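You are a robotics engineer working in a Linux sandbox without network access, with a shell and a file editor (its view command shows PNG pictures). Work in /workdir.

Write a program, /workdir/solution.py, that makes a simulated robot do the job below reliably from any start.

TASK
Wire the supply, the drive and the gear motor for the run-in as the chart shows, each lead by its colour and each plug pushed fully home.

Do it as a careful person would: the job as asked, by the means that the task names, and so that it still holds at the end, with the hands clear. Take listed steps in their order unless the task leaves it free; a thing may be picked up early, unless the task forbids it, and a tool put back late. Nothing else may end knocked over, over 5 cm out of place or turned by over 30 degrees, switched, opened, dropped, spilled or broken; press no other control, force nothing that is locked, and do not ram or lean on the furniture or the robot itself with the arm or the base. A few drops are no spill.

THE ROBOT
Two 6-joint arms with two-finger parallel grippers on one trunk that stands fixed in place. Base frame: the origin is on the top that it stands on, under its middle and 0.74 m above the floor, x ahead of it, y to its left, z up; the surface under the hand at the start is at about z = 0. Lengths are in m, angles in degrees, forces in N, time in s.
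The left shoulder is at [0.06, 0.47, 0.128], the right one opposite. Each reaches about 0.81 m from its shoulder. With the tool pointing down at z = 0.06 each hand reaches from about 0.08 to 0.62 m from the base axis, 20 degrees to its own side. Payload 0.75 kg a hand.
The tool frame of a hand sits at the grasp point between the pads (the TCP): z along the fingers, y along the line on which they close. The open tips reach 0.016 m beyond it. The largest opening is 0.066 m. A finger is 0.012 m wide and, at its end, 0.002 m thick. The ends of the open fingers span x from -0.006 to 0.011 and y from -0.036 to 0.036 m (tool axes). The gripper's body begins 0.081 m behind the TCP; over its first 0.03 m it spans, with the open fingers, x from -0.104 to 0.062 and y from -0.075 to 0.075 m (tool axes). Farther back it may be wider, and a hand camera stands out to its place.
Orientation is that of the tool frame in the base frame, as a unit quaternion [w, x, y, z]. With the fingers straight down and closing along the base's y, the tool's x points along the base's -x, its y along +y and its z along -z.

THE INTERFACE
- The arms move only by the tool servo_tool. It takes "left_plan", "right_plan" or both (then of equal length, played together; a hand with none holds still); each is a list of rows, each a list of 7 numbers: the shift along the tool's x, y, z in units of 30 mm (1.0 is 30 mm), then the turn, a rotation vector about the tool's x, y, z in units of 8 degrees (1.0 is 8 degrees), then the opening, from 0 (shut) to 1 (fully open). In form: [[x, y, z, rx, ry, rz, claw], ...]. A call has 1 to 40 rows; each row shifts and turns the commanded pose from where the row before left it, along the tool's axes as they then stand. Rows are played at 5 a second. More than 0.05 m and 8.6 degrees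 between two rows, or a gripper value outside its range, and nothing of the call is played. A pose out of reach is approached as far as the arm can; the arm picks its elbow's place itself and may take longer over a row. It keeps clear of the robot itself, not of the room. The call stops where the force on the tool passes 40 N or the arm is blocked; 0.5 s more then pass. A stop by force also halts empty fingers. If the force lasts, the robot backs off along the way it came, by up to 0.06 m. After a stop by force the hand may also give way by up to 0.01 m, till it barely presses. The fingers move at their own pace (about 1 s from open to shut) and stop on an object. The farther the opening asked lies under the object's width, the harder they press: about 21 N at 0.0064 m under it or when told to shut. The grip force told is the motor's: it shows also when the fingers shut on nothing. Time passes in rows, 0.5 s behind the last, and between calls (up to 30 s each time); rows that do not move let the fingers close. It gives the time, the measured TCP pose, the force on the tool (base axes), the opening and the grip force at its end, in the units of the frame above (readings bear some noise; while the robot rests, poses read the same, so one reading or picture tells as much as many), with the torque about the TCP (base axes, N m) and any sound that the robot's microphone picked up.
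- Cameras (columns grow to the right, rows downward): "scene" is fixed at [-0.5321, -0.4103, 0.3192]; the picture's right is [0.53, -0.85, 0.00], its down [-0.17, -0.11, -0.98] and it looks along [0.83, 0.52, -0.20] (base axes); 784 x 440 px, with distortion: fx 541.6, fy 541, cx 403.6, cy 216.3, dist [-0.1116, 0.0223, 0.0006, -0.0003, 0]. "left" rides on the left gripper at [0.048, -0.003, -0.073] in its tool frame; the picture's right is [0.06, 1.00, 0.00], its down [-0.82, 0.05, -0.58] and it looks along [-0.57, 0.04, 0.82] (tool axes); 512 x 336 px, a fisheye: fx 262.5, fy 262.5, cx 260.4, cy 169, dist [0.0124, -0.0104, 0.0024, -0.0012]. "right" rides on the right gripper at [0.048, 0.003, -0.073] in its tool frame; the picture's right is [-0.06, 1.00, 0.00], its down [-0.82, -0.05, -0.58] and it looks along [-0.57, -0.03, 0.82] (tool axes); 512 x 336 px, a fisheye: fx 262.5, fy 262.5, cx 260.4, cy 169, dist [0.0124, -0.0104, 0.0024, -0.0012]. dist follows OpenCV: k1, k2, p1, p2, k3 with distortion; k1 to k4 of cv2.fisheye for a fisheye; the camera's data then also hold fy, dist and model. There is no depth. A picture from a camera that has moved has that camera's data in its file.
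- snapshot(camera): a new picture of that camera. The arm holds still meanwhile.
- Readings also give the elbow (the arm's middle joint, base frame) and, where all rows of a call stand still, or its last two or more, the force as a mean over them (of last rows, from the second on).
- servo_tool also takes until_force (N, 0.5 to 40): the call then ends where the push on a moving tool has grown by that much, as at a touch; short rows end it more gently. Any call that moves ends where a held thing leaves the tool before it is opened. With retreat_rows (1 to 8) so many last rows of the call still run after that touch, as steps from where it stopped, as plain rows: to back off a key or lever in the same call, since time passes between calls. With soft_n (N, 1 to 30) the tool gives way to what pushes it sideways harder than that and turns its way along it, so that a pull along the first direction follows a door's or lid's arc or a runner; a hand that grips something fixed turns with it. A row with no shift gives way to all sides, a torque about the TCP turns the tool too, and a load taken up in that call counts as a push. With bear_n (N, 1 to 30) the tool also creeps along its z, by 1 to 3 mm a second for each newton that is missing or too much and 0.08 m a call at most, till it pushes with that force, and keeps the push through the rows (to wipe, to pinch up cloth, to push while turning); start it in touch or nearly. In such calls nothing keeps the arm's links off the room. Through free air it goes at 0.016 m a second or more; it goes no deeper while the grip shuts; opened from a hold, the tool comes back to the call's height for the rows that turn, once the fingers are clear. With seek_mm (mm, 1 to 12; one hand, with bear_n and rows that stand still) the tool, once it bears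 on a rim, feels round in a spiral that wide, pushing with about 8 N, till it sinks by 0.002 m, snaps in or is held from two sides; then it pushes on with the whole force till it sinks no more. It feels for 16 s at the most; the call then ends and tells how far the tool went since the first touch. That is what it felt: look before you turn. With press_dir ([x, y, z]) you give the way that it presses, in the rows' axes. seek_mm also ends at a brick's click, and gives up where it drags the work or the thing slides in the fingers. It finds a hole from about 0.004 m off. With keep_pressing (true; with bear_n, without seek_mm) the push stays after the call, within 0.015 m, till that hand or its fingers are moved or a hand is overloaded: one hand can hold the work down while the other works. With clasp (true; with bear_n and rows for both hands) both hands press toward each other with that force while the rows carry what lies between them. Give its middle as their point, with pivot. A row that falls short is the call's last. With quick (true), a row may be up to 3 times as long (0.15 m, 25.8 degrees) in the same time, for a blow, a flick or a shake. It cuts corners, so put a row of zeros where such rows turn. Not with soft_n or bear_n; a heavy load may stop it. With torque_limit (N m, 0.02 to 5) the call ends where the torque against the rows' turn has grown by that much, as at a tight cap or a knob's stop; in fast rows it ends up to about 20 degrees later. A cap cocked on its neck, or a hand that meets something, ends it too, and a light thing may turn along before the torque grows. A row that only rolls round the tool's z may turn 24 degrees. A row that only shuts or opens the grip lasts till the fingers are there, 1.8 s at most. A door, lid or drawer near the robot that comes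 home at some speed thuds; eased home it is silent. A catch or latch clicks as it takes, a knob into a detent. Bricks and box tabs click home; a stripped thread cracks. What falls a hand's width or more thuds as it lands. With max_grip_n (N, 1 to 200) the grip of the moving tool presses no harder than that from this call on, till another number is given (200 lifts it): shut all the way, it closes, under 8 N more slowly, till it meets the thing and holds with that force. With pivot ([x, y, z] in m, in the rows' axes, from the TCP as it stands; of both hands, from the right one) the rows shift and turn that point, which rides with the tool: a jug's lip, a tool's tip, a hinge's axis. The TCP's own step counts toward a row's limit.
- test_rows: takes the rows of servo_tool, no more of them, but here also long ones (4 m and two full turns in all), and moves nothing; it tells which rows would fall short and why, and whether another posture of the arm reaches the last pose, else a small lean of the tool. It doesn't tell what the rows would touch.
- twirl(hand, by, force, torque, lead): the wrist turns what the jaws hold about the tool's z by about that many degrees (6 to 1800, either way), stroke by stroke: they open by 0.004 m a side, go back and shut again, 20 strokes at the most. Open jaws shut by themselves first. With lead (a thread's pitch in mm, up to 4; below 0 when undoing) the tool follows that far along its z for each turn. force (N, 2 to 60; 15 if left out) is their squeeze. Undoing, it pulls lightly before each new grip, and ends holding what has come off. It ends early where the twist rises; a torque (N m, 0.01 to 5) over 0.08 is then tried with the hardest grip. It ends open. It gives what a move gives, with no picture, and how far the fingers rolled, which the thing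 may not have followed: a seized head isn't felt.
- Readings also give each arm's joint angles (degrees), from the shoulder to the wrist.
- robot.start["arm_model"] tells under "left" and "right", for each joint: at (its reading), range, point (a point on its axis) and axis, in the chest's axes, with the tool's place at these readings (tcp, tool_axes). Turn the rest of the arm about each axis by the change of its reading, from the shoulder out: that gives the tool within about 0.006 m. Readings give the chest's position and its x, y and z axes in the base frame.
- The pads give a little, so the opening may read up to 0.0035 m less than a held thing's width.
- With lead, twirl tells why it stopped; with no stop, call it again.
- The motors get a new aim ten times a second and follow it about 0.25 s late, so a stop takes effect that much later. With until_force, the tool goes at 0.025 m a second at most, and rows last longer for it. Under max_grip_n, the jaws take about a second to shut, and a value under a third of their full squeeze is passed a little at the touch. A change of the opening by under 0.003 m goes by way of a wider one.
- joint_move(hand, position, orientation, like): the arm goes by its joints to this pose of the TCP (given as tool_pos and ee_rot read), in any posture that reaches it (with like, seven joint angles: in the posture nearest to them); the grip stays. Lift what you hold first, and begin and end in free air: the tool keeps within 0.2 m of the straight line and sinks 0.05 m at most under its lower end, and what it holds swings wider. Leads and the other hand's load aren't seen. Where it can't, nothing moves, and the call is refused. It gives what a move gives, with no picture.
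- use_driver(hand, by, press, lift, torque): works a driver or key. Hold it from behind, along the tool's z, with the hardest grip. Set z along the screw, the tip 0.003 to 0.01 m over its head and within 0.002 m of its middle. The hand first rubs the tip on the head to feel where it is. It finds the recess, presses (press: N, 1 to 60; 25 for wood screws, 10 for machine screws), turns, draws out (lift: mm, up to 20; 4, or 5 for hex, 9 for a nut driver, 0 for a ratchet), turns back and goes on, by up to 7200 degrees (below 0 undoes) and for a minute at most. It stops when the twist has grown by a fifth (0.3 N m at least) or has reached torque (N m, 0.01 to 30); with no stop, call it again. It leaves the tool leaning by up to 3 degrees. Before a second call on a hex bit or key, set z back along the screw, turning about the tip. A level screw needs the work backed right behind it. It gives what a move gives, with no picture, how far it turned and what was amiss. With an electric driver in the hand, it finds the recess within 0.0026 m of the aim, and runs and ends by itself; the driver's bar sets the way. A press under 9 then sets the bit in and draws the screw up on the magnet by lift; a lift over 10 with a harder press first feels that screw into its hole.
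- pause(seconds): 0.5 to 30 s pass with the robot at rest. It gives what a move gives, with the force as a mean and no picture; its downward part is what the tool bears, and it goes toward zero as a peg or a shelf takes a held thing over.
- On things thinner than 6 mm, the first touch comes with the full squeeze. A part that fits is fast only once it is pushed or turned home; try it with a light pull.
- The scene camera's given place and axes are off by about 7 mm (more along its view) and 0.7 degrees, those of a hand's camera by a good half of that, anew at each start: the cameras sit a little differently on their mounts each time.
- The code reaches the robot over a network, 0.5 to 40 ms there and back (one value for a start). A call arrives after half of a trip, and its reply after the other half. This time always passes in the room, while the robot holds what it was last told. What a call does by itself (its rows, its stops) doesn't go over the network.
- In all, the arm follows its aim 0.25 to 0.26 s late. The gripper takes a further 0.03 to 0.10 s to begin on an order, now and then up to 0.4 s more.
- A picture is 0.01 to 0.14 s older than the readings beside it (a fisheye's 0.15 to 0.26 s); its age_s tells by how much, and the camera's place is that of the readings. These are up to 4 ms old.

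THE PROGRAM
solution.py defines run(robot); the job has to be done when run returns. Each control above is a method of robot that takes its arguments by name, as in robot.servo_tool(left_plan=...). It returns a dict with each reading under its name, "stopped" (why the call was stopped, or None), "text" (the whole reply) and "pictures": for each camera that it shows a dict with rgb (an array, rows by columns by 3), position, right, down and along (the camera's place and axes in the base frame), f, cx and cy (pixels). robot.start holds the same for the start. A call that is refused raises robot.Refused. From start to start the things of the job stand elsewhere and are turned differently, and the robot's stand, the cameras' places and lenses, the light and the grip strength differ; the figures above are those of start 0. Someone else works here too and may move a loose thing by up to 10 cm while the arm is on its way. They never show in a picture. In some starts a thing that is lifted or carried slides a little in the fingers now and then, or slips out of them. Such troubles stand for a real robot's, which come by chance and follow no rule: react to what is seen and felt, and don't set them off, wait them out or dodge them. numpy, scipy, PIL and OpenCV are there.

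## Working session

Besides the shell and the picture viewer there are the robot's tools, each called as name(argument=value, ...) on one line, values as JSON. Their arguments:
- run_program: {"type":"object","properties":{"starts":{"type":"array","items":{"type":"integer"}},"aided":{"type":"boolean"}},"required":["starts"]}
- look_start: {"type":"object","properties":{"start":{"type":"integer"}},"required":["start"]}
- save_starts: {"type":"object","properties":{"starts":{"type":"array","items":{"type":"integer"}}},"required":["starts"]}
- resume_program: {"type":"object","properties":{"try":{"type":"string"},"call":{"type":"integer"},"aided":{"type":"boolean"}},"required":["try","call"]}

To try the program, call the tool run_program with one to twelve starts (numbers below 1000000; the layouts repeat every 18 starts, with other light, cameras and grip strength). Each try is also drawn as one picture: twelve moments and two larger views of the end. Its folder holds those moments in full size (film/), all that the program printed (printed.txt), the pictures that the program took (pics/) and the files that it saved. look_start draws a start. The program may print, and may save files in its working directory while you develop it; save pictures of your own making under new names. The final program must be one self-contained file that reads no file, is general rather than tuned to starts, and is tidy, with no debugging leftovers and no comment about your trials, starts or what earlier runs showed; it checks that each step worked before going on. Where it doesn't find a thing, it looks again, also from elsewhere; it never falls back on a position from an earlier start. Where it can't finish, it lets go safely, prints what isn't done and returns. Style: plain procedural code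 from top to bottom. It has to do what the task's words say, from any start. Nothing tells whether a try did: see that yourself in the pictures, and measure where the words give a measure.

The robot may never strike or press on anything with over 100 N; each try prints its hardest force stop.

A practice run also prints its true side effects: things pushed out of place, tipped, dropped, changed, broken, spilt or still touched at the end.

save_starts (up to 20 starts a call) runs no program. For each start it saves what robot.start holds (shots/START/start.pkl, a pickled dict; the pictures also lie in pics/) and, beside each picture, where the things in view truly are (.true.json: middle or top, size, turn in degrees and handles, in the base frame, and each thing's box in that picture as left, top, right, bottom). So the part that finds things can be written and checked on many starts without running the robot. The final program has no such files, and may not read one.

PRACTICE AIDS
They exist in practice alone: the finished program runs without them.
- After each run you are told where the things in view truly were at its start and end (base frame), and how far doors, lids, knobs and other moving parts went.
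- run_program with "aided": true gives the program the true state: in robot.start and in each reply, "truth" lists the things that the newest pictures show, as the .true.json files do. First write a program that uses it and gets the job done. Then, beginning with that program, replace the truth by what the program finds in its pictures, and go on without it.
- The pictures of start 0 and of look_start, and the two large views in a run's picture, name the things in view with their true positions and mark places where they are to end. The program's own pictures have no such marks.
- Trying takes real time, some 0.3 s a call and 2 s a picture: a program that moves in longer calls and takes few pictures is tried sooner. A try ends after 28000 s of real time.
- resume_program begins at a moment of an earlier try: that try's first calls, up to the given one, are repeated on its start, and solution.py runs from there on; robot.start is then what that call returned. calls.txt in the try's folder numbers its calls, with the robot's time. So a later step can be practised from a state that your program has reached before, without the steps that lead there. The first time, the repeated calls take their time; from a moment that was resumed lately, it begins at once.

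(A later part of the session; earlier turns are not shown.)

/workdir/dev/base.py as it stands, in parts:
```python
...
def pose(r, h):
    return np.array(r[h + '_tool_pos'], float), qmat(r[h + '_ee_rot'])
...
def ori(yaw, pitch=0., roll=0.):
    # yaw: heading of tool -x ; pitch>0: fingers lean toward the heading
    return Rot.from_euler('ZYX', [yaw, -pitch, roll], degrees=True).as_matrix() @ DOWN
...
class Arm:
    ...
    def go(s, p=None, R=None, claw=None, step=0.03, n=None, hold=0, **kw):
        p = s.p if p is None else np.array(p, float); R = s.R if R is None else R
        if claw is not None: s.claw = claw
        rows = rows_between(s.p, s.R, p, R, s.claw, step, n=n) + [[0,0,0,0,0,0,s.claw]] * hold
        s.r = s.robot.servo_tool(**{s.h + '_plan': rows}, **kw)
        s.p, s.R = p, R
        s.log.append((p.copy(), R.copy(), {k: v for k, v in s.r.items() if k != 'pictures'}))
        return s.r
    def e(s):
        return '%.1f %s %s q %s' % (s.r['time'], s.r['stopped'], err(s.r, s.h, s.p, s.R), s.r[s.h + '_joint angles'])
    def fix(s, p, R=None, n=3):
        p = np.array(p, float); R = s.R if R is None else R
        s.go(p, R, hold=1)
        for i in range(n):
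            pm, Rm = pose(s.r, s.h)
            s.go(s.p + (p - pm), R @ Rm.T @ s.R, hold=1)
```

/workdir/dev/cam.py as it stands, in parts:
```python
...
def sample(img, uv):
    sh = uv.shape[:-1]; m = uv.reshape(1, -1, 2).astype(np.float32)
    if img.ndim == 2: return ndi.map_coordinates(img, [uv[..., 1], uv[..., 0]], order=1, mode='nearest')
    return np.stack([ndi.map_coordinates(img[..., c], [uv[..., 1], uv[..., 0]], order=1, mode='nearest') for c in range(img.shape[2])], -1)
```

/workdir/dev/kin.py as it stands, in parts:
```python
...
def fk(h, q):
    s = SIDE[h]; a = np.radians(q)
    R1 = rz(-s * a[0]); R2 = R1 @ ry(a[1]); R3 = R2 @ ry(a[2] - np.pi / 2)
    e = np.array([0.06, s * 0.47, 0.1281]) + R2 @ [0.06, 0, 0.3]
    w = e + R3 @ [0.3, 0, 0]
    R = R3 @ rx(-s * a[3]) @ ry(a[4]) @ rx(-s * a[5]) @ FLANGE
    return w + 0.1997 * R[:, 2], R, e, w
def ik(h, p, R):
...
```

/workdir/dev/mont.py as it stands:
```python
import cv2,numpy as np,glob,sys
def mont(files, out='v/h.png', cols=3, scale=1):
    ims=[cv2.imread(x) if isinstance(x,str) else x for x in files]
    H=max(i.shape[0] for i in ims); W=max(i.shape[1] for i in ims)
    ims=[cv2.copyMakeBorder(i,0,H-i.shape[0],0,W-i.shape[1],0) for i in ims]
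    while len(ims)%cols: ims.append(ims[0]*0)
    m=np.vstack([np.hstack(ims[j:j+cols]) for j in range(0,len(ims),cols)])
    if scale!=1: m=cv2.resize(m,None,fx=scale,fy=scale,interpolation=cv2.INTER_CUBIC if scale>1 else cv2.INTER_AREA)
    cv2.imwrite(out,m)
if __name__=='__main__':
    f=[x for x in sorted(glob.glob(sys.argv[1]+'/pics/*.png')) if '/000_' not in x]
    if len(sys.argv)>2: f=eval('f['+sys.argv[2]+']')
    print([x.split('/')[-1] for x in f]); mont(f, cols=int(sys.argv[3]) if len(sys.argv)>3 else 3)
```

```bash
cd /workdir; cat > dev/e4.py <<'EOF'
def run(robot):
    L = Arm(robot, 'left'); Rr = Arm(robot, 'right')
    snaps = []
    def snap(A):
        s = robot.snapshot(camera=A.h); snaps.append((A.h, s['pictures'][A.h], {k: v for k, v in A.r.items() if k != 'pictures'}, A.p, A.R, s.get('truth')))
        print(A.e(), A.r[A.h + '_opening'], A.r[A.h + '_grasp_force']); print([(t['centre'], t['yaw'], t['tilt']) for t in s['truth'] if t['name'] == 'red plug'])
    Rr.go([0.2,-0.3,0.28], ori(0))
    L.go([0.15,0.0,0.15], ori(-94))
    L.fix([0.112,-0.037,0.05], ori(-94)); L.go(claw=0.55, hold=3); snap(L)
    L.fix([0.112,-0.037,0.028], ori(-94)); snap(L)
    for z in (0.02, 0.016, 0.012, 0.008, 0.004, 0.0):
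        L.go(L.p - [0,0,0.004], hold=2); print(L.e(), pose(L.r,'left')[0])
    snap(L)
    L.go(L.p + [0,0,0.012], hold=2); snap(L)
    L.go(claw=0, hold=6); snap(L)
    L.go(L.p + [0,0,0.06], hold=2); snap(L)
    L.fix([0.16,0.075,0.05], ori(0)); snap(L)
    L.fix([0.18,0.075,0.05], ori(0)); snap(L)
    pickle.dump(snaps, open('log.pkl', 'wb'))
EOF
cat dev/base.py dev/kin.py dev/e4.py > solution.py
```

```text
(no output)
```

run_program(starts=[0], aided=true)

```text
start 0: the program ran to its end; ended at 35 s after 36 calls; force stops 0; side effects: ri red lead b is still touched; picture: runs/006_start0/film.png
truly, at the start (base frame, m): red lead middle [0.143, 0.141, 0.003]; red plug middle [0.181, 0.318, 0.008], turned -11.0 degrees; red plug middle [0.112, -0.037, 0.008], turned 176.0 degrees; black lead middle [0.174, 0.03, 0.003]; black plug middle [0.19, 0.207, 0.008], turned -12.0 degrees; black plug middle [0.183, -0.149, 0.008], turned -175.0 degrees; orange lead middle [0.082, -0.028, 0.007]; orange plug middle [0.082, 0.145, 0.008], turned -176.0 degrees; orange plug middle [0.027, -0.196, 0.008], turned 172.0 degrees; green lead middle [0.073, -0.065, 0.003]; green plug middle [0.046, 0.112, 0.008], turned 8.0 degrees; green plug middle [0.097, -0.241, 0.008], turned -178.0 degrees; wiring chart middle [0.516, -0.015, 0.142], turned -109.0 degrees
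truly, at the end (base frame, m): red lead middle [0.125, 0.196, 0.013]; red plug middle [0.191, 0.353, 0.008], turned -23.0 degrees; red plug middle [0.178, 0.074, 0.04], turned -92.0 degrees; black lead middle [0.174, 0.03, 0.003]; black plug middle [0.19, 0.207, 0.008], turned -12.0 degrees; black plug middle [0.183, -0.149, 0.008], turned -175.0 degrees; orange lead middle [0.082, -0.028, 0.007]; orange plug middle [0.082, 0.145, 0.008], turned -175.0 degrees; orange plug middle [0.027, -0.196, 0.008], turned 176.0 degrees; green lead middle [0.073, -0.065, 0.003]; green plug middle [0.046, 0.112, 0.008], turned 8.0 degrees; green plug middle [0.097, -0.241, 0.008], turned -178.0 degrees; wiring chart middle [0.516, -0.015, 0.142], turned -109.0 degrees
10.7 None dp [ 2.  -0.1  2.1] drot [-0.02 -0.65  0.19] F [-1.1, 6.2, -0.2] q [84.2, 35.6, 0.0, 72.0, 0.0, 73.1, -9.9] 0.0361 0.1
[([0.181, 0.318, 0.008], -11.0, 90), ([0.112, -0.037, 0.008], 176.0, 90)]
14.4 None dp [4.6 0.9 1.9] drot [ 0.3  -0.66  0.6 ] F [-0.7, 3.4, 0.4] q [84.1, 37.3, 0.0, 73.1, -0.1, 70.1, -9.7] 0.0361 0.0
[([0.181, 0.318, 0.008], -11.0, 90), ([0.112, -0.037, 0.008], 176.0, 90)]
15.5 None dp [ 4.5 -0.5  5.2] drot [-0.02 -0.64  0.6 ] F [0.6, 0.8, 2.6] q [84.1, 37.4, 0.0, 73.1, -0.1, 69.6, -9.7] [ 0.1126 -0.0374  0.0253]
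16.6 None dp [ 4.  -1.7  6.8] drot [-0.43 -0.71  0.53] F [0.8, -1.0, 2.9] q [84.2, 37.6, 0.0, 73.2, -0.1, 69.1, -9.7] [ 0.1121 -0.0386  0.0229]
17.7 None dp [ 3.7 -2.   7. ] drot [-0.43 -0.71  0.53] F [1.1, -2.0, 3.3] q [84.2, 38.0, 0.0, 73.4, -0.1, 68.5, -9.7] [ 0.1118 -0.0389  0.0191]
18.9 None dp [ 3.8 -2.1  9. ] drot [-0.43 -0.71  0.44] F [1.0, -1.2, 8.8] q [84.2, 38.1, 0.0, 73.6, -0.1, 68.1, -9.8] [ 0.1119 -0.039   0.0171]
20.0 None dp [ 3.8 -2.1 12.5] drot [-0.6  -0.7   0.21] F [1.4, -2.0, 16.5] q [84.2, 38.0, 0.0, 73.8, -0.1, 67.8, -10.0] [ 0.1119 -0.039   0.0166]
21.1 None dp [ 3.8 -2.2 16.5] drot [-0.68 -0.78 -0.04] F [1.4, 1.6, 21.1] q [84.2, 38.0, 0.0, 73.9, -0.1, 67.6, -10.3] [ 0.1119 -0.0391  0.0166]
21.1 None dp [ 3.8 -2.2 16.5] drot [-0.68 -0.78 -0.04] F [1.4, 1.6, 21.1] q [84.2, 38.0, 0.0, 73.9, -0.1, 67.6, -10.3] 0.0362 0.8
[([0.181, 0.318, 0.008], -11.0, 90), ([0.112, -0.037, 0.008], 176.0, 90)]
22.2 None dp [ 3.4 -1.8  4.9] drot [-0.76 -0.7   0.28] F [0.4, 2.2, 5.3] q [84.2, 37.9, 0.0, 73.9, 0.0, 67.8, -9.9] 0.036 0.0
[([0.181, 0.318, 0.008], -11.0, 90), ([0.112, -0.037, 0.008], 176.0, 90)]
24.5 None dp [-0.  -0.7  4.9] drot [-0.27 -0.55 -0.04] F [0.3, -2.4, 5.5] q [84.5, 37.9, 0.0, 73.9, 0.1, 68.2, -10.0] 0.014 20.7
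[([0.181, 0.318, 0.008], -11.0, 90), ([0.108, -0.036, 0.007], 174.0, 90)]
25.9 None dp [ -0.1   5.  -19.3] drot [ 2.42 -0.25 -0.06] F [-1.2, 1.5, -5.0] q [84.5, 36.2, 0.0, 69.9, 0.1, 76.6, -10.0] 0.014 21.0
[([0.182, 0.318, 0.008], -10.0, 90), ([0.109, -0.029, 0.044], 174.0, 87)]
31.8 None dp [ 1.6  0.8 -7.7] drot [ 1.03 -0.01  0.11] F [1.0, -6.1, -3.0] q [75.6, 17.1, 0.0, 102.2, 0.4, 60.5, 75.3] 0.014 21.1
[([0.191, 0.353, 0.008], -22.0, 90), ([0.158, 0.075, 0.04], -93.0, 90)]
35.5 None dp [ 1.1 -0.2  3.7] drot [-0.23 -0.69  0.12] F [0.3, 0.0, 1.4] q [73.1, 18.3, 0.0, 100.4, 0.2, 61.3, 73.0] 0.014 21.5
[([0.191, 0.353, 0.008], -23.0, 90), ([0.178, 0.074, 0.04], -92.0, 90)]
```

```bash
cd /workdir; python3 dev/mont.py runs/006_start0; tail -3 runs/006_start0/calls.txt
```

```text
['009_left.png', '015_left.png', '023_left.png', '025_left.png', '028_left.png', '030_left.png', '036_left.png', '042_left.png']
34 34.5 s servo_tool
35 35.5 s servo_tool
36 35.5 s snapshot
```

View /workdir/v/h.png

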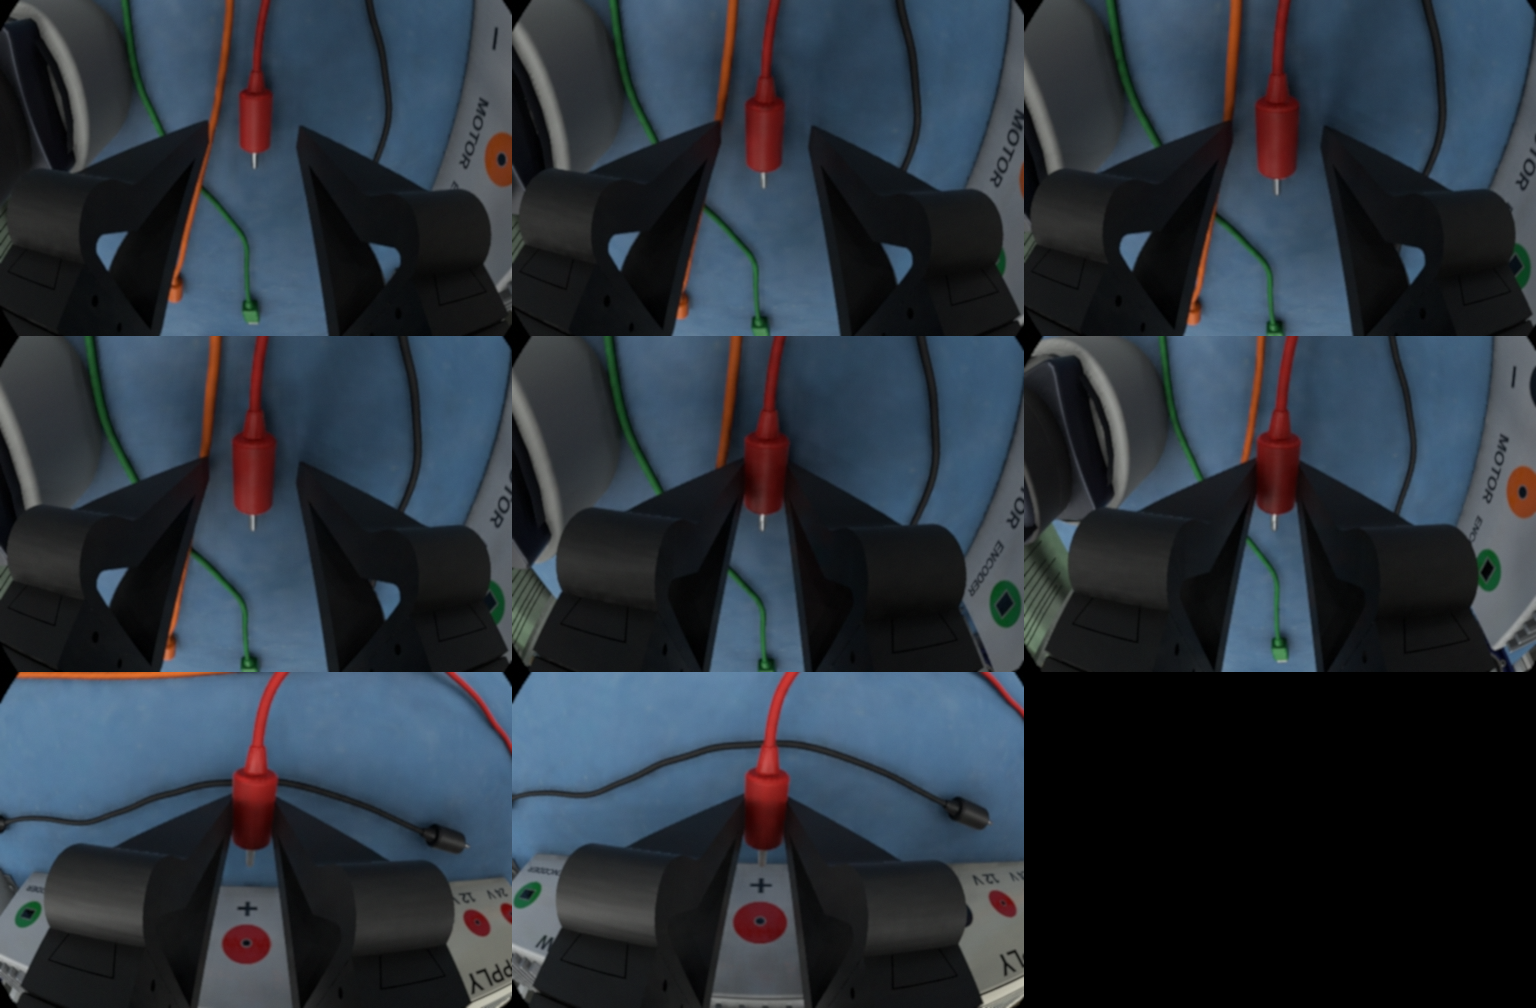

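```bash
cd /workdir; cat > dev/e5.py <<'EOF'
def run(robot):
    L = Arm(robot, 'left'); L.claw = 0
    snaps = []
    def snap(A):
        s = robot.snapshot(camera=A.h); snaps.append((A.h, s['pictures'][A.h], {k: v for k, v in A.r.items() if k != 'pictures'}, A.p, A.R, s.get('truth')))
        print(A.r['time'], A.r[A.h + '_tool_pos'], A.r[A.h + '_wrist_force'], A.r[A.h + '_opening'], [(t['centre'], t['yaw'], t['tilt']) for t in s['truth'] if t['name'] == 'red plug'][-1])
    def extra(r):
        print([l for l in r['text'].split('\n') if not l.startswith(('right_', 'chest', 'left_', 'time', 'left joints'))])
    L.fix([0.192,0.075,0.059], ori(0)); snap(L)
    extra(L.go(L.p + [0.025,0,0], n=8, until_force=5)); snap(L)
    L.r = robot.servo_tool(left_plan=[[0,0,0,0,0,0,0]]*3, bear_n=15, seek_mm=5, press_dir=[-1,0,0]); extra(L.r); snap(L)
    L.r = robot.servo_tool(left_plan=[[0,0,0,0,0,0,0]]*5, bear_n=20, press_dir=[-1,0,0]); extra(L.r); snap(L)
    pickle.dump(snaps, open('log.pkl', 'wb'))
EOF
cat dev/base.py dev/kin.py dev/e5.py > solution.py
```

```text
(no output)
```

resume_program(try="runs/006_start0", call=35, aided=true)

```text
start 0: the program ran to its end; ended at 60 s after 11 calls; force stops 0; side effects: ri red lead b is still touched; picture: runs/007_start0/film.png
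truly, at the start (base frame, m): red lead middle [0.143, 0.141, 0.003]; red plug middle [0.181, 0.318, 0.008], turned -11.0 degrees; red plug middle [0.112, -0.037, 0.008], turned 176.0 degrees; black lead middle [0.174, 0.03, 0.003]; black plug middle [0.19, 0.207, 0.008], turned -12.0 degrees; black plug middle [0.183, -0.149, 0.008], turned -175.0 degrees; orange lead middle [0.082, -0.028, 0.007]; orange plug middle [0.082, 0.145, 0.008], turned -176.0 degrees; orange plug middle [0.027, -0.196, 0.008], turned 172.0 degrees; green lead middle [0.073, -0.065, 0.003]; green plug middle [0.046, 0.112, 0.008], turned 8.0 degrees; green plug middle [0.097, -0.241, 0.008], turned -178.0 degrees; wiring chart middle [0.516, -0.015, 0.142], turned -109.0 degrees
truly, at the end (base frame, m): red lead middle [0.148, 0.192, 0.026]; red plug middle [0.192, 0.356, 0.008], turned -23.0 degrees; red plug middle [0.214, 0.071, 0.054], turned -89.0 degrees; black lead middle [0.174, 0.03, 0.003]; black plug middle [0.19, 0.207, 0.008], turned -12.0 degrees; black plug middle [0.183, -0.149, 0.008], turned -175.0 degrees; orange lead middle [0.082, -0.028, 0.007]; orange plug middle [0.082, 0.145, 0.008], turned -175.0 degrees; orange plug middle [0.027, -0.196, 0.008], turned 177.0 degrees; green lead middle [0.073, -0.065, 0.003]; green plug middle [0.046, 0.112, 0.008], turned 8.0 degrees; green plug middle [0.097, -0.241, 0.008], turned -178.0 degrees; wiring chart middle [0.516, -0.015, 0.142], turned -109.0 degrees
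39.1 [0.193, 0.0746, 0.0576] [-0.8, -0.6, -1.7] 0.0143 ([0.191, 0.074, 0.048], -93.0, 90)
["stopped in row 5 (left hand): the force on the tool changed by as much as was asked; the commanded pose now lies on the row's line, as far along as the tool got"]
40.7 [0.2012, 0.0745, 0.0604] [1.2, 1.5, 0.2] 0.0143 ([0.199, 0.074, 0.05], -93.0, 90)
['the left tool went since the first touch: [0.0078, -0.0044, 0.0036]']
58.9 [0.2178, 0.0702, 0.0655] [-6.9, 0.5, 8.6] 0.0144 ([0.214, 0.071, 0.054], -88.0, 75)
[]
60.5 [0.2177, 0.0704, 0.0656] [-25.0, 19.7, 4.9] 0.0143 ([0.214, 0.071, 0.054], -89.0, 75)
```

```bash
cd /workdir; python3 - <<'EOF'
import sys; sys.path.insert(0,'dev')
from mont import *
f=sorted(glob.glob('runs/007_start0/pics/*left.png'))[-4:]
def crop(f,x,y,w=128,h=200,g=1.7):
    im=cv2.imread(f)[y:y+h,x:x+w]
    return cv2.resize(np.clip(im*g,0,255).astype(np.uint8),None,fx=3,fy=3,interpolation=cv2.INTER_CUBIC)
mont([crop(x,190,60) for x in f],cols=4)
EOF
```

```text
(no output)
```

View /workdir/v/h.png

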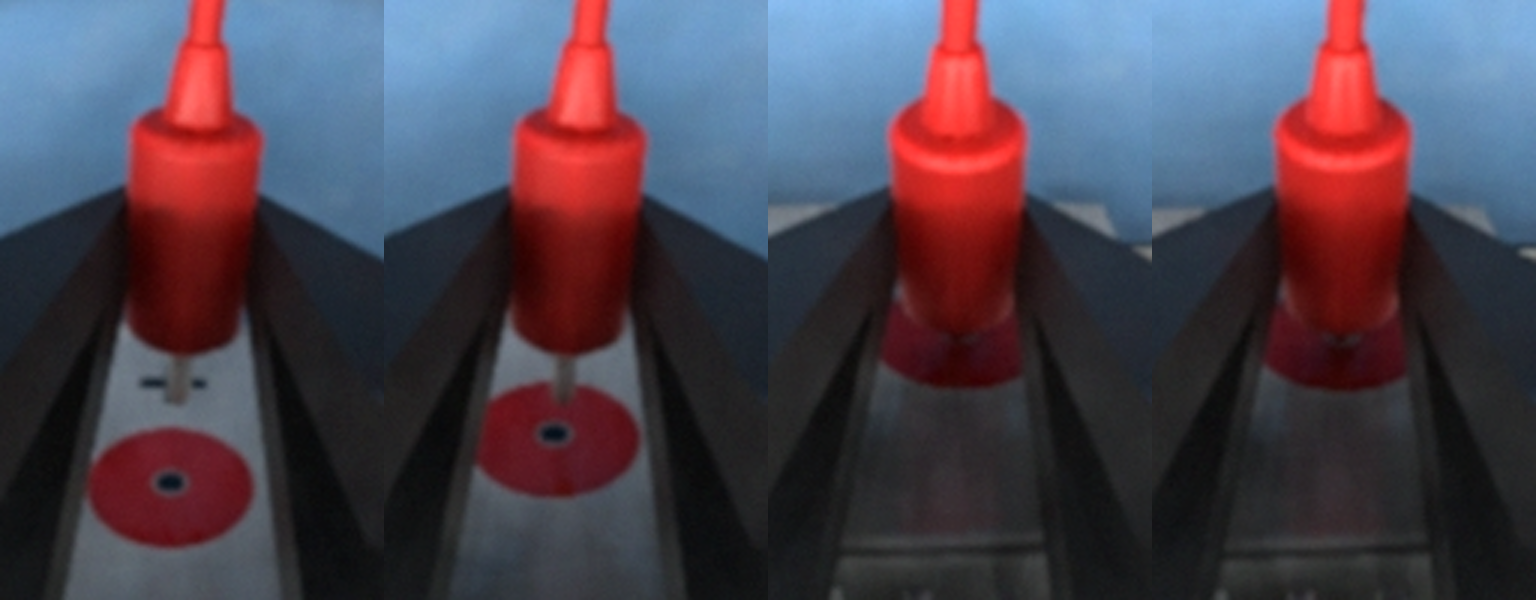

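```bash
cd /workdir; cat > dev/edge.py <<'EOF'
import sys,pickle; sys.path.insert(0,'/workdir/dev')
from base import *; from cam import *; from kin import *
t=np.arange(-5,5.01,0.5)
for st in (0,1,2):
    S=pickle.load(open(f'/workdir/runs/005_start{st}/log.pkl','rb')); D=pickle.load(open(f'/workdir/runs/005_start{st}/discs.pkl','rb'))
    for hh in ('left','right'):
      for want in ('black','red'):
        acc=[]
        for (h,pic,r,p,R,tr),d in zip(S,D):
            for col,c,E,s in d:
                if h==hh and col==want and np.ptp(E[:,1])>28 and abs(c[0]-256)<80:
                    N=np.roll(E,-1,0)-np.roll(E,1,0); N=np.c_[N[:,1],-N[:,0]]; N/=np.linalg.norm(N,axis=1)[:,None]; N*=np.sign(((E-c)*N).sum(1))[:,None]
                    P=sample(pic['rgb'].astype(float),E[:,None]+N[:,None]*t[None,:,None]).mean(0)
                    acc.append(P)
        if not acc: continue
        P=np.mean(acc,0)
        for ch in ((1,) if want=='black' else (0,1,2)):
            g=P[:,ch]; l=(g/255)**2.2
            print(st,hh,want,ch,g[[0,-1]].round(),'g',((g-g[0])/(g[-1]-g[0]))[4:-4].round(2),'l',((l-l[0])/(l[-1]-l[0]))[6:-4].round(2)) if st<2 else 0
EOF
python3 dev/edge.py
```

```text
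0 left black 1 [15. 96.] g [-0.01 -0.    0.03  0.09  0.2   0.35  0.51  0.67  0.8   0.9   0.97  1.    1.01] l [0.01 0.02 0.07 0.16 0.3  0.48 0.67 0.83 0.94 0.99 1.01]
0 left red 0 [88. 89.] g [-1.89 -3.29 -4.72 -5.38 -4.72 -2.74  0.08  2.87  5.    6.07  6.03  5.25  4.1 ] l [-4.53 -5.15 -4.54 -2.67  0.08  2.91  5.14  6.28  6.24  5.41  4.18]
0 left red 1 [17. 93.] g [0.   0.01 0.04 0.1  0.19 0.33 0.48 0.64 0.77 0.88 0.95 0.99 1.01] l [0.01 0.03 0.07 0.15 0.28 0.44 0.63 0.79 0.91 0.98 1.01]
0 left red 2 [21. 96.] g [-0.    0.01  0.03  0.09  0.18  0.32  0.47  0.63  0.77  0.88  0.95  0.99  1.01] l [0.01 0.03 0.07 0.16 0.28 0.45 0.63 0.79 0.91 0.98 1.01]
0 right black 1 [12. 84.] g [-0.01 -0.    0.02  0.08  0.19  0.35  0.51  0.68  0.82  0.91  0.97  1.    1.01] l [0.   0.02 0.06 0.15 0.3  0.49 0.68 0.84 0.95 1.   1.02]
0 right red 0 [90. 88.] g [ 0.99  1.69  2.46  2.9   2.67  1.81  0.64 -0.49 -1.27 -1.51 -1.26 -0.73 -0.13] l [ 2.41  2.83  2.61  1.8   0.64 -0.5  -1.3  -1.56 -1.3  -0.74 -0.13]
0 right red 1 [15. 87.] g [0.   0.01 0.04 0.1  0.2  0.33 0.49 0.64 0.78 0.88 0.95 0.98 1.  ] l [0.01 0.03 0.07 0.15 0.28 0.45 0.63 0.79 0.9  0.97 1.  ]
0 right red 2 [17. 88.] g [-0.    0.01  0.03  0.09  0.19  0.33  0.48  0.64  0.77  0.88  0.94  0.98  1.  ] l [0.01 0.03 0.07 0.16 0.29 0.45 0.63 0.79 0.9  0.97 1.  ]
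1 left black 1 [ 19. 121.] g [-0.01 -0.02 -0.03 -0.02  0.06  0.25  0.52  0.8   0.97  1.03  1.03  1.02  1.01] l [-0.01 -0.    0.01  0.09  0.31  0.65  0.95  1.06  1.07  1.04  1.02]
1 left red 0 [105. 111.] g [-0.21 -0.55 -1.12 -1.75 -1.95 -1.21  0.44  2.09  2.79  2.57  1.96  1.45  1.16] l [-1.05 -1.6  -1.77 -1.13  0.43  2.16  2.95  2.7   2.03  1.47  1.17]
1 left red 1 [ 22. 118.] g [-0.   -0.01 -0.    0.02  0.11  0.27  0.51  0.75  0.91  0.99  1.01  1.01  1.01] l [-0.    0.01  0.03  0.12  0.31  0.6   0.85  0.98  1.02  1.02  1.01]
1 left red 2 [ 28. 123.] g [-0.   -0.01 -0.01  0.02  0.1   0.27  0.51  0.75  0.91  0.99  1.01  1.01  1.01] l [-0.    0.01  0.04  0.13  0.33  0.61  0.85  0.98  1.02  1.02  1.01]
1 right black 1 [ 17. 102.] g [-0.01 -0.02 -0.02  0.01  0.1   0.28  0.51  0.75  0.92  1.    1.02  1.02  1.01] l [-0.    0.    0.03  0.12  0.3   0.59  0.86  0.99  1.04  1.03  1.02]
1 right red 0 [94. 92.] g [ 0.7   1.64  3.07  4.45  4.79  3.39  0.71 -1.98 -3.34 -3.02 -1.8  -0.58  0.27] l [ 2.99  4.26  4.57  3.3   0.71 -2.05 -3.51 -3.17 -1.87 -0.59  0.28]
1 right red 1 [19. 99.] g [-0.   -0.    0.01  0.04  0.14  0.3   0.5   0.71  0.87  0.96  0.99  1.01  1.01] l [0.   0.01 0.05 0.14 0.31 0.54 0.77 0.92 0.99 1.01 1.01]
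1 right red 2 [ 23. 107.] g [-0.   -0.    0.01  0.05  0.14  0.3   0.5   0.7   0.86  0.95  0.99  1.    1.01] l [0.   0.01 0.05 0.14 0.31 0.54 0.77 0.92 0.98 1.01 1.01]
```

```bash
cd /workdir; cat > dev/ba3.py <<'EOF'
import sys,pickle; sys.path.insert(0,'/workdir/dev')
from base import *; from cam import *; from kin import *
_,VV=pickle.load(open('/workdir/dev/ba1.pkl','rb'))
init={0:[(0.23,0.245),(0.23,-0.005),(0.235,-0.245)],1:[(0.235,0.19),(0.235,-0.048),(0.235,-0.285)],2:[(0.235,0.19),(0.235,-0.05),(0.23,-0.29)]}
OFF=[0,3,7]; U0=np.array([-50,0,50,-82,-28,28,82,-29,29.])
st=int(sys.argv[1]); V=[v for v in VV if v['st']==st]; SIG=float(sys.argv[2])
def campose(v,arm,dq):
    p,R,_,_=fk(v['h'],v['q']+arm[:6]+dq)
    return p+R@(v['ct']+arm[6:9]*1e-3), R@v['cR']@Rot.from_rotvec(np.radians(arm[9:12])).as_matrix()
def rv(x,v,dq):
    rad,U,H,boxes,arms=x[:9],x[9:18],x[18:21],x[21:30].reshape(3,3),x[30:54].reshape(2,12)
    c,Rc=campose(v,arms[int(v['h']=='right')],dq); out=[]
    for b,i,ray,X in v['obs']:
        bx,by,a=boxes[b]; a=np.radians(a); n=np.array([np.cos(a),np.sin(a),0]); u=np.array([np.sin(a),-np.cos(a),0])
        C=(np.array([bx,by,H[b]])+u*U[OFF[b]+i])/1000
        d=ray@Rc.T; t=((C-c)@n)/(d@n); P=c+d*t[:,None]-C
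        out.append((np.linalg.norm(P,axis=1)-rad[OFF[b]+i]/1000)/t*262/0.2)
    return np.r_[np.concatenate(out),dq/SIG]
x0=np.r_[[13.5]*9,U0,[52]*3,np.array([[init[st][b][0]*1000,init[st][b][1]*1000,0] for b in range(3)]).ravel(),np.zeros(24)]
sg=np.r_[[2]*9,[3]*9,[20]*3,[50]*9,([2]*6+[2.5]*3+[0.4]*3)*2]
x=x0.copy(); dq=np.zeros((len(V),6)); n=len(x)
for it in range(8):
    H=np.zeros((n+dq.size,)*2); g=np.zeros(n+dq.size); rs=[]
    for k,v in enumerate(V):
        r=rv(x,v,dq[k]); rs.append(r)
        J=np.array([(rv(x+1e-4*e[:n],v,dq[k]+1e-4*e[n:])-r)/1e-4 for e in np.eye(n+6)]).T
        w=1/(1+(r/(2 if it>3 else 200))**2); w[-6:]=1; idx=np.r_[np.arange(n),n+6*k+np.arange(6)]
        H[np.ix_(idx,idx)]+=J.T@(J*w[:,None]); g[idx]+=J.T@(r*w)
    H[np.arange(n),np.arange(n)]+=1/sg**2; g[:n]+=(x-x0)/sg**2
    d=-np.linalg.solve(H,g); x+=d[:n]; dq+=d[n:].reshape(-1,6)
print('rms',np.concatenate([r[:-6] for r in rs]).std()); print('rad',x[:9].round(2)); print('du',np.diff(x[9:18])[[0,1,3,4,5,7]].round(1),'H',x[18:21].round(1)); print(x[21:30].round(1)); print(x[30:54].reshape(2,12).round(1)); print(dq.std(0))
lag=np.array([v['lag'] for v in V]); print([float(np.corrcoef(lag[:,j],dq[:,j])[0,1].round(2)) for j in range(6)])
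if len(sys.argv)>3:
  for v,d,r in zip(V,dq,rs): print(v['h'][0],v['q'].round(),v['lag'].round(1),d.round(2),[(o[0],o[1]) for o in v['obs']],r[:-6].std().round(1))
EOF
python3 dev/ba3.py 1 0.3 v & python3 dev/ba3.py 0 0.3 > /tmp/a; wait; cat /tmp/a;  python3 dev/ba3.py 2 0.3
```

```text
rms 95.9993144905893
rad [13.93  8.53  9.79 16.86 18.92 20.31 20.22 13.47 13.5 ]
du [51.  44.8 49.9 53.  57.6 57.9] H [62.5 47.9 37.3]
[ 247.5  243.8    2.6  264.3  -41.2    0.4  267.7 -299.4    7.5]
[[-3.1 -2.8  4.2 -4.  -0.3  0.1  0.5  4.  -0.8 -0.6  0.  -0.1]
 [-1.5 -0.1  0.5 -5.8 -0.1  2.8 -0.4 -1.7 -0.6 -0.6  0.4  0.4]]
[0.2838 0.1836 0.2293 0.1319 0.1698 0.1378]
[0.04, -0.0, -0.04, -0.38, -0.09, -0.16]
l [ 75. -20. 115. -10.  81.  76.] [ 0.3  1.1 -0.1  0.1  0.3  0.3] [ 0.19  0.26  0.46  0.25  0.14 -0.02] [(0, 1)] 26.5
l [ 79.   3.  95. -10.  79.  80.] [-0.   0.8 -0.6  0.3  0.3 -0.1] [ 0.19 -0.12 -0.18  0.41 -0.12  0.34] [(0, 1), (0, 2)] 58.5
l [ 68. -10. 136.  -4.  52.  93.] [-0.6 -0.2  0.3  0.5 -0.  -0.8] [-0.17 -0.16 -0.   -0.12  0.1   0.04] [(0, 0)] 78.8
l [ 74. -12. 136. -15.  50.  60.] [-0.1 -0.2 -0.6  0.6  0.1 -0.7] [-0.64 -0.37 -0.13  0.01  0.03  0.37] [(0, 1), (0, 2)] 65.2
l [ 65. -11. 135.   2.  54.  61.] [-0.3  1.2 -0.6  0.5  0.5 -0.2] [-0.07 -0.08 -0.14 -0.05 -0.08  0.03] [(0, 1), (0, 0)] 73.3
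l [ 80.  11. 104. -11.  72.  74.] [-0.   0.8 -0.8  0.6  0.3 -0.4] [ 0.2   0.13 -0.17  0.06 -0.25 -0.06] [(0, 2)] 76.5
l [ 74.  11. 104.  -4.  72.  64.] [-0.1  0.9  0.2  0.5  0.1 -0.3] [ 0.1  -0.08 -0.44 -0.07 -0.3  -0.09] [(0, 2)] 84.8
l [ 79.  14. 100. -11.  74.  97.] [ 0.   1.  -0.8  0.5  0.4 -0.1] [ 0.03  0.17 -0.   -0.25 -0.21 -0.28] [(0, 1), (0, 2)] 83.5
l [ 83.  19.  95. -15.  68.  68.] [ 0.   1.  -0.8  0.4 -0.3 -0.4] [ 0.38 -0.   -0.13 -0.11 -0.07 -0.22] [(0, 1), (1, 0), (1, 1)] 67.7
l [ 80.  21.  87. -10.  75.  83.] [-0.4  1.  -0.9  0.8  0.4 -0.3] [ 0.22  0.19  0.05  0.12 -0.07 -0.02] [(1, 0)] 68.9
l [77. 21. 90. -0. 75. 90.] [-0.2 -0.9  0.2  0.5  0.1  0.1] [ 0.03 -0.01  0.02 -0.01  0.03 -0.01] [(0, 2)] 81.0
l [ 85.  32.  71. -17.  81. 107.] [-0.2  0.9 -0.8  0.3  0.1 -0.5] [-0.08 -0.08  0.33 -0.05  0.43  0.03] [(1, 0), (1, 1)] 66.1
l [ 85.  31.  77. -18.  72. 101.] [-0.3 -1.4  0.1  0.8 -0.3 -0.7] [-0.46  0.14  0.46 -0.15  0.38  0.01] [(1, 0), (1, 1)] 72.2
l [ 78.  27.  80.   0.  73. 101.] [-0.3 -1.1 -0.1  0.8  0.5 -0.3] [-0.16 -0.11  0.04 -0.1   0.09  0.03] [(1, 0)] 73.0
l [ 83.  37.  63. -15.  81.  63.] [-0.   0.8 -0.7  0.4  0.2 -0.4] [ 0.15  0.06  0.15 -0.02  0.15 -0.05] [(1, 2), (1, 1)] 74.9
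l [ 82.  27.  83. -13.  61.  73.] [-0.2 -1.2  0.1  0.7 -0.1 -0.1] [-0.15 -0.02  0.06 -0.06  0.08  0.05] [(1, 2), (1, 1)] 74.4
l [79. 35. 64. -3. 75. 63.] [-0.5  1.2 -1.5  1.   0.6 -0.8] [0.06 0.14 0.11 0.02 0.03 0.02] [(1, 2)] 68.2
l [ 78.  17.  90.  -1.  74. 123.] [-0.1 -0.8 -0.1  0.7  0.1  0. ] [ 0.44  0.2  -0.18 -0.02 -0.32 -0.4 ] [(0, 1), (1, 2), (1, 1), (0, 2)] 67.2
l [ 78.  -9. 126.  -1.  64. 168.] [-0.2 -0.6  0.8  0.6 -0.2 -0.4] [-0.19 -0.16 -0.13  0.06 -0.1   0.17] [(0, 1), (0, 2)] 66.0
l [ 74.  -9. 126.  -0.  63.  14.] [-0.2  0.6 -0.6  0.5  0.1 -0.3] [-0.13 -0.17 -0.09 -0.01  0.05  0.06] [(0, 2)] 37.3
r [ 67.  -7. 131.  -2.  59.  92.] [-0.2 -1.1  0.5  0.5 -0.2 -0. ] [-0.09 -0.11 -0.09 -0.07  0.01  0.  ] [(2, 0)] 79.9
r [ 73.  -6. 125. -11.  66.  86.] [ 0.   0.1 -0.4  0.4  0.5 -0. ] [ 0.04  0.03  0.    0.03 -0.03 -0.  ] [(2, 0)] 67.6
r [ 72.   5. 118.  -3.  53.  95.] [ 0.1  0.2 -0.5  0.4 -0.   0.3] [-0.43 -0.4  -0.13 -0.21  0.08  0.06] [(1, 3)] 94.5
r [ 79.   6. 115. -14.  59.  90.] [ 0.1  0.2 -0.2  0.5  0.  -0.8] [-0.35 -0.19  0.16 -0.13  0.25  0.08] [(1, 3)] 86.2
r [ 77.  10. 106.  -8.  67.  87.] [-0.3  0.4 -0.9  0.5  0.5 -0.4] [-0.25 -0.03 -0.06 -0.06 -0.07  0.1 ] [(1, 2), (1, 3)] 79.3
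r [ 78.  17. 100.  -4.  62.  89.] [-0.3  0.4 -0.6  0.5 -0.1 -0.4] [-0.15 -0.01 -0.01  0.02 -0.09  0.07] [(1, 2), (1, 3)] 76.7
r [ 78.  16. 100.  -7.  55.  67.] [-0.2 -2.  -0.1  0.7 -0.4 -0.5] [ 0.1  -0.01 -0.01 -0.01  0.01  0.  ] [(1, 0), (1, 1)] 84.0
r [77. 25. 89. -3. 73. 78.] [-0.2  0.4 -0.8  0.7  0.7  0. ] [-0.28  0.05 -0.25 -0.19 -0.22 -0.04] [(1, 2), (1, 1)] 92.2
r [ 82.  33.  73. -11.  77.  72.] [-0.   0.1 -0.6  0.3  0.1 -0.3] [ 0.2   0.09  0.17  0.03  0.14 -0.03] [(1, 0), (1, 1)] 84.6
r [75. 29. 83.  4. 67. 56.] [-0.3 -2.5  0.9  0.7 -0.6 -0.4] [ 0.33 -0.12 -0.31  0.06 -0.18 -0.05] [(1, 0), (1, 1)] 100.1
r [78. 24. 92.  0. 55. 60.] [ 0.2 -2.3  0.7  0.5 -0.4 -0.1] [ 0.23 -0.07  0.03 -0.01 -0.05 -0.09] [(0, 1), (1, 0), (1, 1)] 165.6
r [80. 31. 75. -6. 65. 91.] [ 0.   0.2 -0.9  0.5  0.7 -0. ] [0.18 0.07 0.12 0.08 0.07 0.03] [(1, 0), (1, 1)] 79.5
r [ 83.  42.  53. -11.  87.  92.] [ 0.2  0.1 -0.9  0.2  0.8 -0.2] [0.43 0.24 0.19 0.26 0.09 0.07] [(1, 0), (1, 1)] 69.8
r [ 86.  42.  65. -20.  79.  91.] [ 0.4 -2.5  0.9  0.3 -0.3  0.5] [-0.62  0.64  0.77  0.09  0.31  0.09] [(1, 0), (1, 1)] 83.7
r [ 78.  18.  89.  -1.  74. 123.] [-0.3 -2.3  0.7  0.6  0.  -0.2] [ 0.51 -0.05 -0.26 -0.05 -0.12 -0.25] [(1, 0), (1, 2)] 70.0
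r [ 78.  10. 104.  -1.  68. 168.] [-0.3 -2.   0.7  0.7 -0.5  0.1] [-0.18 -0.19 -0.24 -0.15 -0.1   0.02] [(1, 2)] 87.3
r [ 74.  -9. 126.  -1.  63.  14.] [-0.1 -0.3 -0.4  0.5 -0.  -0.7] [ 0.31  0.05 -0.07  0.19 -0.11 -0.01] [(2, 0), (1, 2), (1, 3)] 137.2
rms 1459.7310307735936
rad [14.97 13.81 12.83 22.21 18.61 18.52 11.26 12.26 15.91]
du [50.2 50.  46.2 46.8 37.  64. ] H [104.9 102.4   4.8]
[  51.1  125.6   76.7   37.2   43.2  -18.7  299.8 -353.1   41.7]
[[ 22.3 -10.3  -2.1   1.9   2.1  -2.1  -2.8  -4.1  -2.1   0.1   0.    0.2]
 [-16.4   9.5   6.6 -14.    4.4  -4.4  -4.4  -0.5   4.4  -0.6   0.2  -0. ]]
[0.112  0.1844 0.26   0.0989 0.1368 0.1202]
[-0.23, 0.02, 0.01, -0.09, -0.29, 0.04]
rms 2189.2465423266503
rad [13.78 14.05 12.59 18.63 19.46 19.35 18.   12.69 13.5 ]
du [50.7 49.  56.7 53.9 54.4 57.9] H [81.4 60.4 57.2]
[ 220.8  160.9  149.1  272.6  -58.5   -2.9  293.4 -231.7 -171.3]
[[-1.7  1.4  1.3 -2.  -1.2 -2.   0.3 -1.6  1.2 -0.2 -0.3 -0.1]
 [-2.4 -3.2 -0.9 -6.7  0.   3.2  1.9 -3.1 -0.8 -0.3 -0.1  0.1]]
[0.1778 0.2309 0.1964 0.109  0.1263 0.0671]
[-0.18, 0.06, -0.09, -0.03, 0.15, 0.04]
```

```bash
cd /workdir; python3 - <<'EOF'
s=open('dev/ba3.py').read()
s=s.replace("        out.append((np.linalg.norm(P,axis=1)-rad[OFF[b]+i]/1000)/t*262/0.2)","""        m=P.mean(0)
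        if it<3: out.append(np.r_[m,np.linalg.norm(P-m,axis=1).mean()-0.0135,np.zeros(8)]*1000)
        else: out.append((np.linalg.norm(P,axis=1)-rad[OFF[b]+i]/1000)/t*262/0.2)""").replace("range(8):","range(10):").replace("it>3","it>5")
open('dev/ba3.py','w').write(s)
EOF
python3 dev/ba3.py 1 0.3  & python3 dev/ba3.py 0 0.3 > /tmp/a; wait; cat /tmp/a;  python3 dev/ba3.py 2 0.3
```

```text
rms 0.7591775491815753
rad [13.54 13.53 13.54 13.6  13.61 13.54 13.54 13.54 13.5 ]
du [49.8 49.8 52.1 56.  56.  58. ] H [50.  49.4 49.2]
[ 233.4  190.3   -0.   233.9  -58.4   -0.   233.9 -298.8   -0.2]
[[ 0.2 -0.4  0.1 -0.1  0.  -3.9 -0.5 -0.3 -0.4 -0.2 -0.1  0.1]
 [-0.5  0.1  0.1  1.4  0.4  2.4 -3.4  3.   4.4  0.   0.   0. ]]
[0.0594 0.0623 0.0606 0.0914 0.0503 0.0696]
[-0.18, -0.05, -0.27, 0.09, -0.07, -0.04]
rms 0.8135905542666195
rad [13.18 13.18 13.22 13.19 13.28 13.24 13.23 13.19 13.09]
du [49.4 49.4 51.6 55.4 55.2 56.8] H [51.3 51.6 52.9]
[ 229.3  240.3   -0.   228.9   -7.2   -0.   230.5 -245.7   -0.3]
[[ 0.2 -0.4 -0.7  0.6  1.7 -1.6  3.8  2.8 -2.9 -0.1  0.1  0.1]
 [-0.3 -0.6 -0.1  3.5 -0.3  2.1  2.5  4.5  1.3  0.2  0.1  0.1]]
[0.0877 0.0912 0.0709 0.0879 0.0804 0.1003]
[-0.1, -0.19, -0.06, 0.07, -0.17, -0.04]
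rms 0.7560736249414066
rad [13.49 13.47 13.48 13.6  13.6  13.5  13.52 13.52 13.5 ]
du [49.8 49.9 52.1 56.  55.9 58. ] H [50.2 49.1 47.8]
[ 234.9  187.9   -0.9  232.1  -60.8   -1.1  227.6 -301.5   -1.4]
[[ 0.3 -0.2  0.4  2.2 -1.5 -3.9  3.6  3.8  1.4 -0.3 -0.1 -0. ]
 [-1.9 -1.1  0.7  2.7  3.   4.8 -2.5  0.6 -2.9  0.2 -0.3  0. ]]
[0.0792 0.0677 0.0777 0.0781 0.0695 0.0797]
[-0.1, -0.05, -0.1, -0.12, -0.13, 0.17]
```

```bash
cd /workdir; cat > dev/e6.py <<'EOF'
def run(robot):
    out = {}
    for h, s in (('left', 1), ('right', -1)):
        A = Arm(robot, h)
        A.r = robot.joint_move(hand=h, position=[0.2, s*0.25, 0.25], orientation=[0, 0, 1, 0]); A.p = np.array([0.2, s*0.25, 0.25]); A.R = ori(0); print(A.e()); out[h] = A
    for h, s in (('left', 1), ('right', -1)):
        A = out[h]
        for P in ([0.15, s*0.03, 0.1], [0.15, s*0.26, 0.1]):
            A.go(P, ori(0, 10), claw=0.2, hold=2)
            q0 = ik(h, A.p, A.R)
            for amp in list(np.arange(0.4, 3.3, 0.4)) + list(np.arange(2.8, -3.3, -0.4)) + list(np.arange(-2.8, 0.1, 0.4)):
                p, R, _, _ = fk(h, q0 + amp * np.array([0.5, -1, 0.7, 0.8, 0.6, 0.8]))
                A.go(p, R, hold=1)
        A.go([0.2, s*0.25, 0.25], ori(0))
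    pickle.dump({h: A.log for h, A in out.items()}, open('log.pkl', 'wb'))
EOF
cat dev/base.py dev/kin.py dev/e6.py > solution.py
```

```text
(no output)
```

run_program(starts=[0,3])

```text
start 0: the program ran to its end; ended at 135 s after 136 calls; force stops 0; side effects: none; picture: runs/008_start0/film.png
truly, at the start (base frame, m): red lead middle [0.143, 0.141, 0.003]; red plug middle [0.181, 0.318, 0.008], turned -11.0 degrees; red plug middle [0.112, -0.037, 0.008], turned 176.0 degrees; black lead middle [0.174, 0.03, 0.003]; black plug middle [0.19, 0.207, 0.008], turned -12.0 degrees; black plug middle [0.183, -0.149, 0.008], turned -175.0 degrees; orange lead middle [0.082, -0.028, 0.007]; orange plug middle [0.082, 0.145, 0.008], turned -176.0 degrees; orange plug middle [0.027, -0.196, 0.008], turned 172.0 degrees; green lead middle [0.073, -0.065, 0.003]; green plug middle [0.046, 0.112, 0.008], turned 8.0 degrees; green plug middle [0.097, -0.241, 0.008], turned -178.0 degrees; wiring chart middle [0.516, -0.015, 0.142], turned -109.0 degrees
truly, at the end (base frame, m): red lead middle [0.143, 0.141, 0.003]; red plug middle [0.181, 0.318, 0.008], turned -11.0 degrees; red plug middle [0.112, -0.037, 0.008], turned 176.0 degrees; black lead middle [0.174, 0.03, 0.003]; black plug middle [0.19, 0.207, 0.008], turned -12.0 degrees; black plug middle [0.183, -0.149, 0.008], turned -175.0 degrees; orange lead middle [0.082, -0.028, 0.007]; orange plug middle [0.082, 0.145, 0.008], turned -176.0 degrees; orange plug middle [0.027, -0.196, 0.008], turned 172.0 degrees; green lead middle [0.073, -0.065, 0.003]; green plug middle [0.046, 0.112, 0.008], turned 8.0 degrees; green plug middle [0.097, -0.241, 0.008], turned -178.0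 degrees; wiring chart middle [0.516, -0.015, 0.142], turned -109.0 degrees
1.7 None dp [ 1.1 -3.1 -6. ] drot [1.38 0.8  0.  ] F [2.6, -5.7, 3.6] q [57.7, -16.9, 0.0, 104.7, 0.0, 93.8, 57.6]
3.0 None dp [ 3.   2.9 -4.6] drot [-1.15  0.46 -0.23] F [3.5, 5.4, 2.5] q [57.4, -17.0, 0.0, 104.6, -0.1, 93.6, 57.6]

start 3: the program ran to its end; ended at 140 s after 136 calls; force stops 0; side effects: none; picture: runs/008_start3/film.png
truly, at the start (base frame, m): red lead middle [0.125, 0.109, 0.003]; red plug middle [0.134, 0.289, 0.008], turned -3.0 degrees; red plug middle [0.116, -0.071, 0.008], turned 177.0 degrees; black lead middle [0.175, 0.018, 0.003]; black plug middle [0.175, 0.198, 0.008], turned 0.0 degrees; black plug middle [0.178, -0.161, 0.008], turned 175.0 degrees; orange lead middle [0.156, -0.173, 0.004]; orange plug middle [0.212, -0.007, 0.008], turned -24.0 degrees; orange plug middle [0.126, -0.348, 0.008], turned 170.0 degrees; green lead middle [0.057, -0.086, 0.003]; green plug middle [0.057, 0.094, 0.008], turned 0.0 degrees; green plug middle [0.057, -0.265, 0.008], turned -180.0 degrees; wiring chart middle [0.529, -0.017, 0.142], turned -92.0 degrees
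truly, at the end (base frame, m): red lead middle [0.125, 0.109, 0.003]; red plug middle [0.134, 0.289, 0.008], turned -3.0 degrees; red plug middle [0.116, -0.071, 0.008], turned 177.0 degrees; black lead middle [0.175, 0.018, 0.003]; black plug middle [0.175, 0.198, 0.008], turned 0.0 degrees; black plug middle [0.178, -0.161, 0.008], turned 175.0 degrees; orange lead middle [0.156, -0.173, 0.004]; orange plug middle [0.212, -0.007, 0.008], turned -24.0 degrees; orange plug middle [0.126, -0.348, 0.008], turned 170.0 degrees; green lead middle [0.057, -0.086, 0.003]; green plug middle [0.057, 0.094, 0.008], turned 0.0 degrees; green plug middle [0.057, -0.265, 0.008], turned -180.0 degrees; wiring chart middle [0.529, -0.017, 0.142], turned -92.0 degrees
2.2 None dp [ 1.2 -2.7 -5.5] drot [ 1.15  0.46 -0.11] F [1.7, -5.0, 3.0] q [57.7, -17.2, 0.0, 104.9, -0.1, 93.5, 57.5]
3.3 None dp [ 2.8  2.4 -6.6] drot [-1.26  0.69  0.11] F [3.8, 4.6, 2.7] q [57.4, -17.0, 0.0, 104.9, -0.1, 93.6, 57.2]
```

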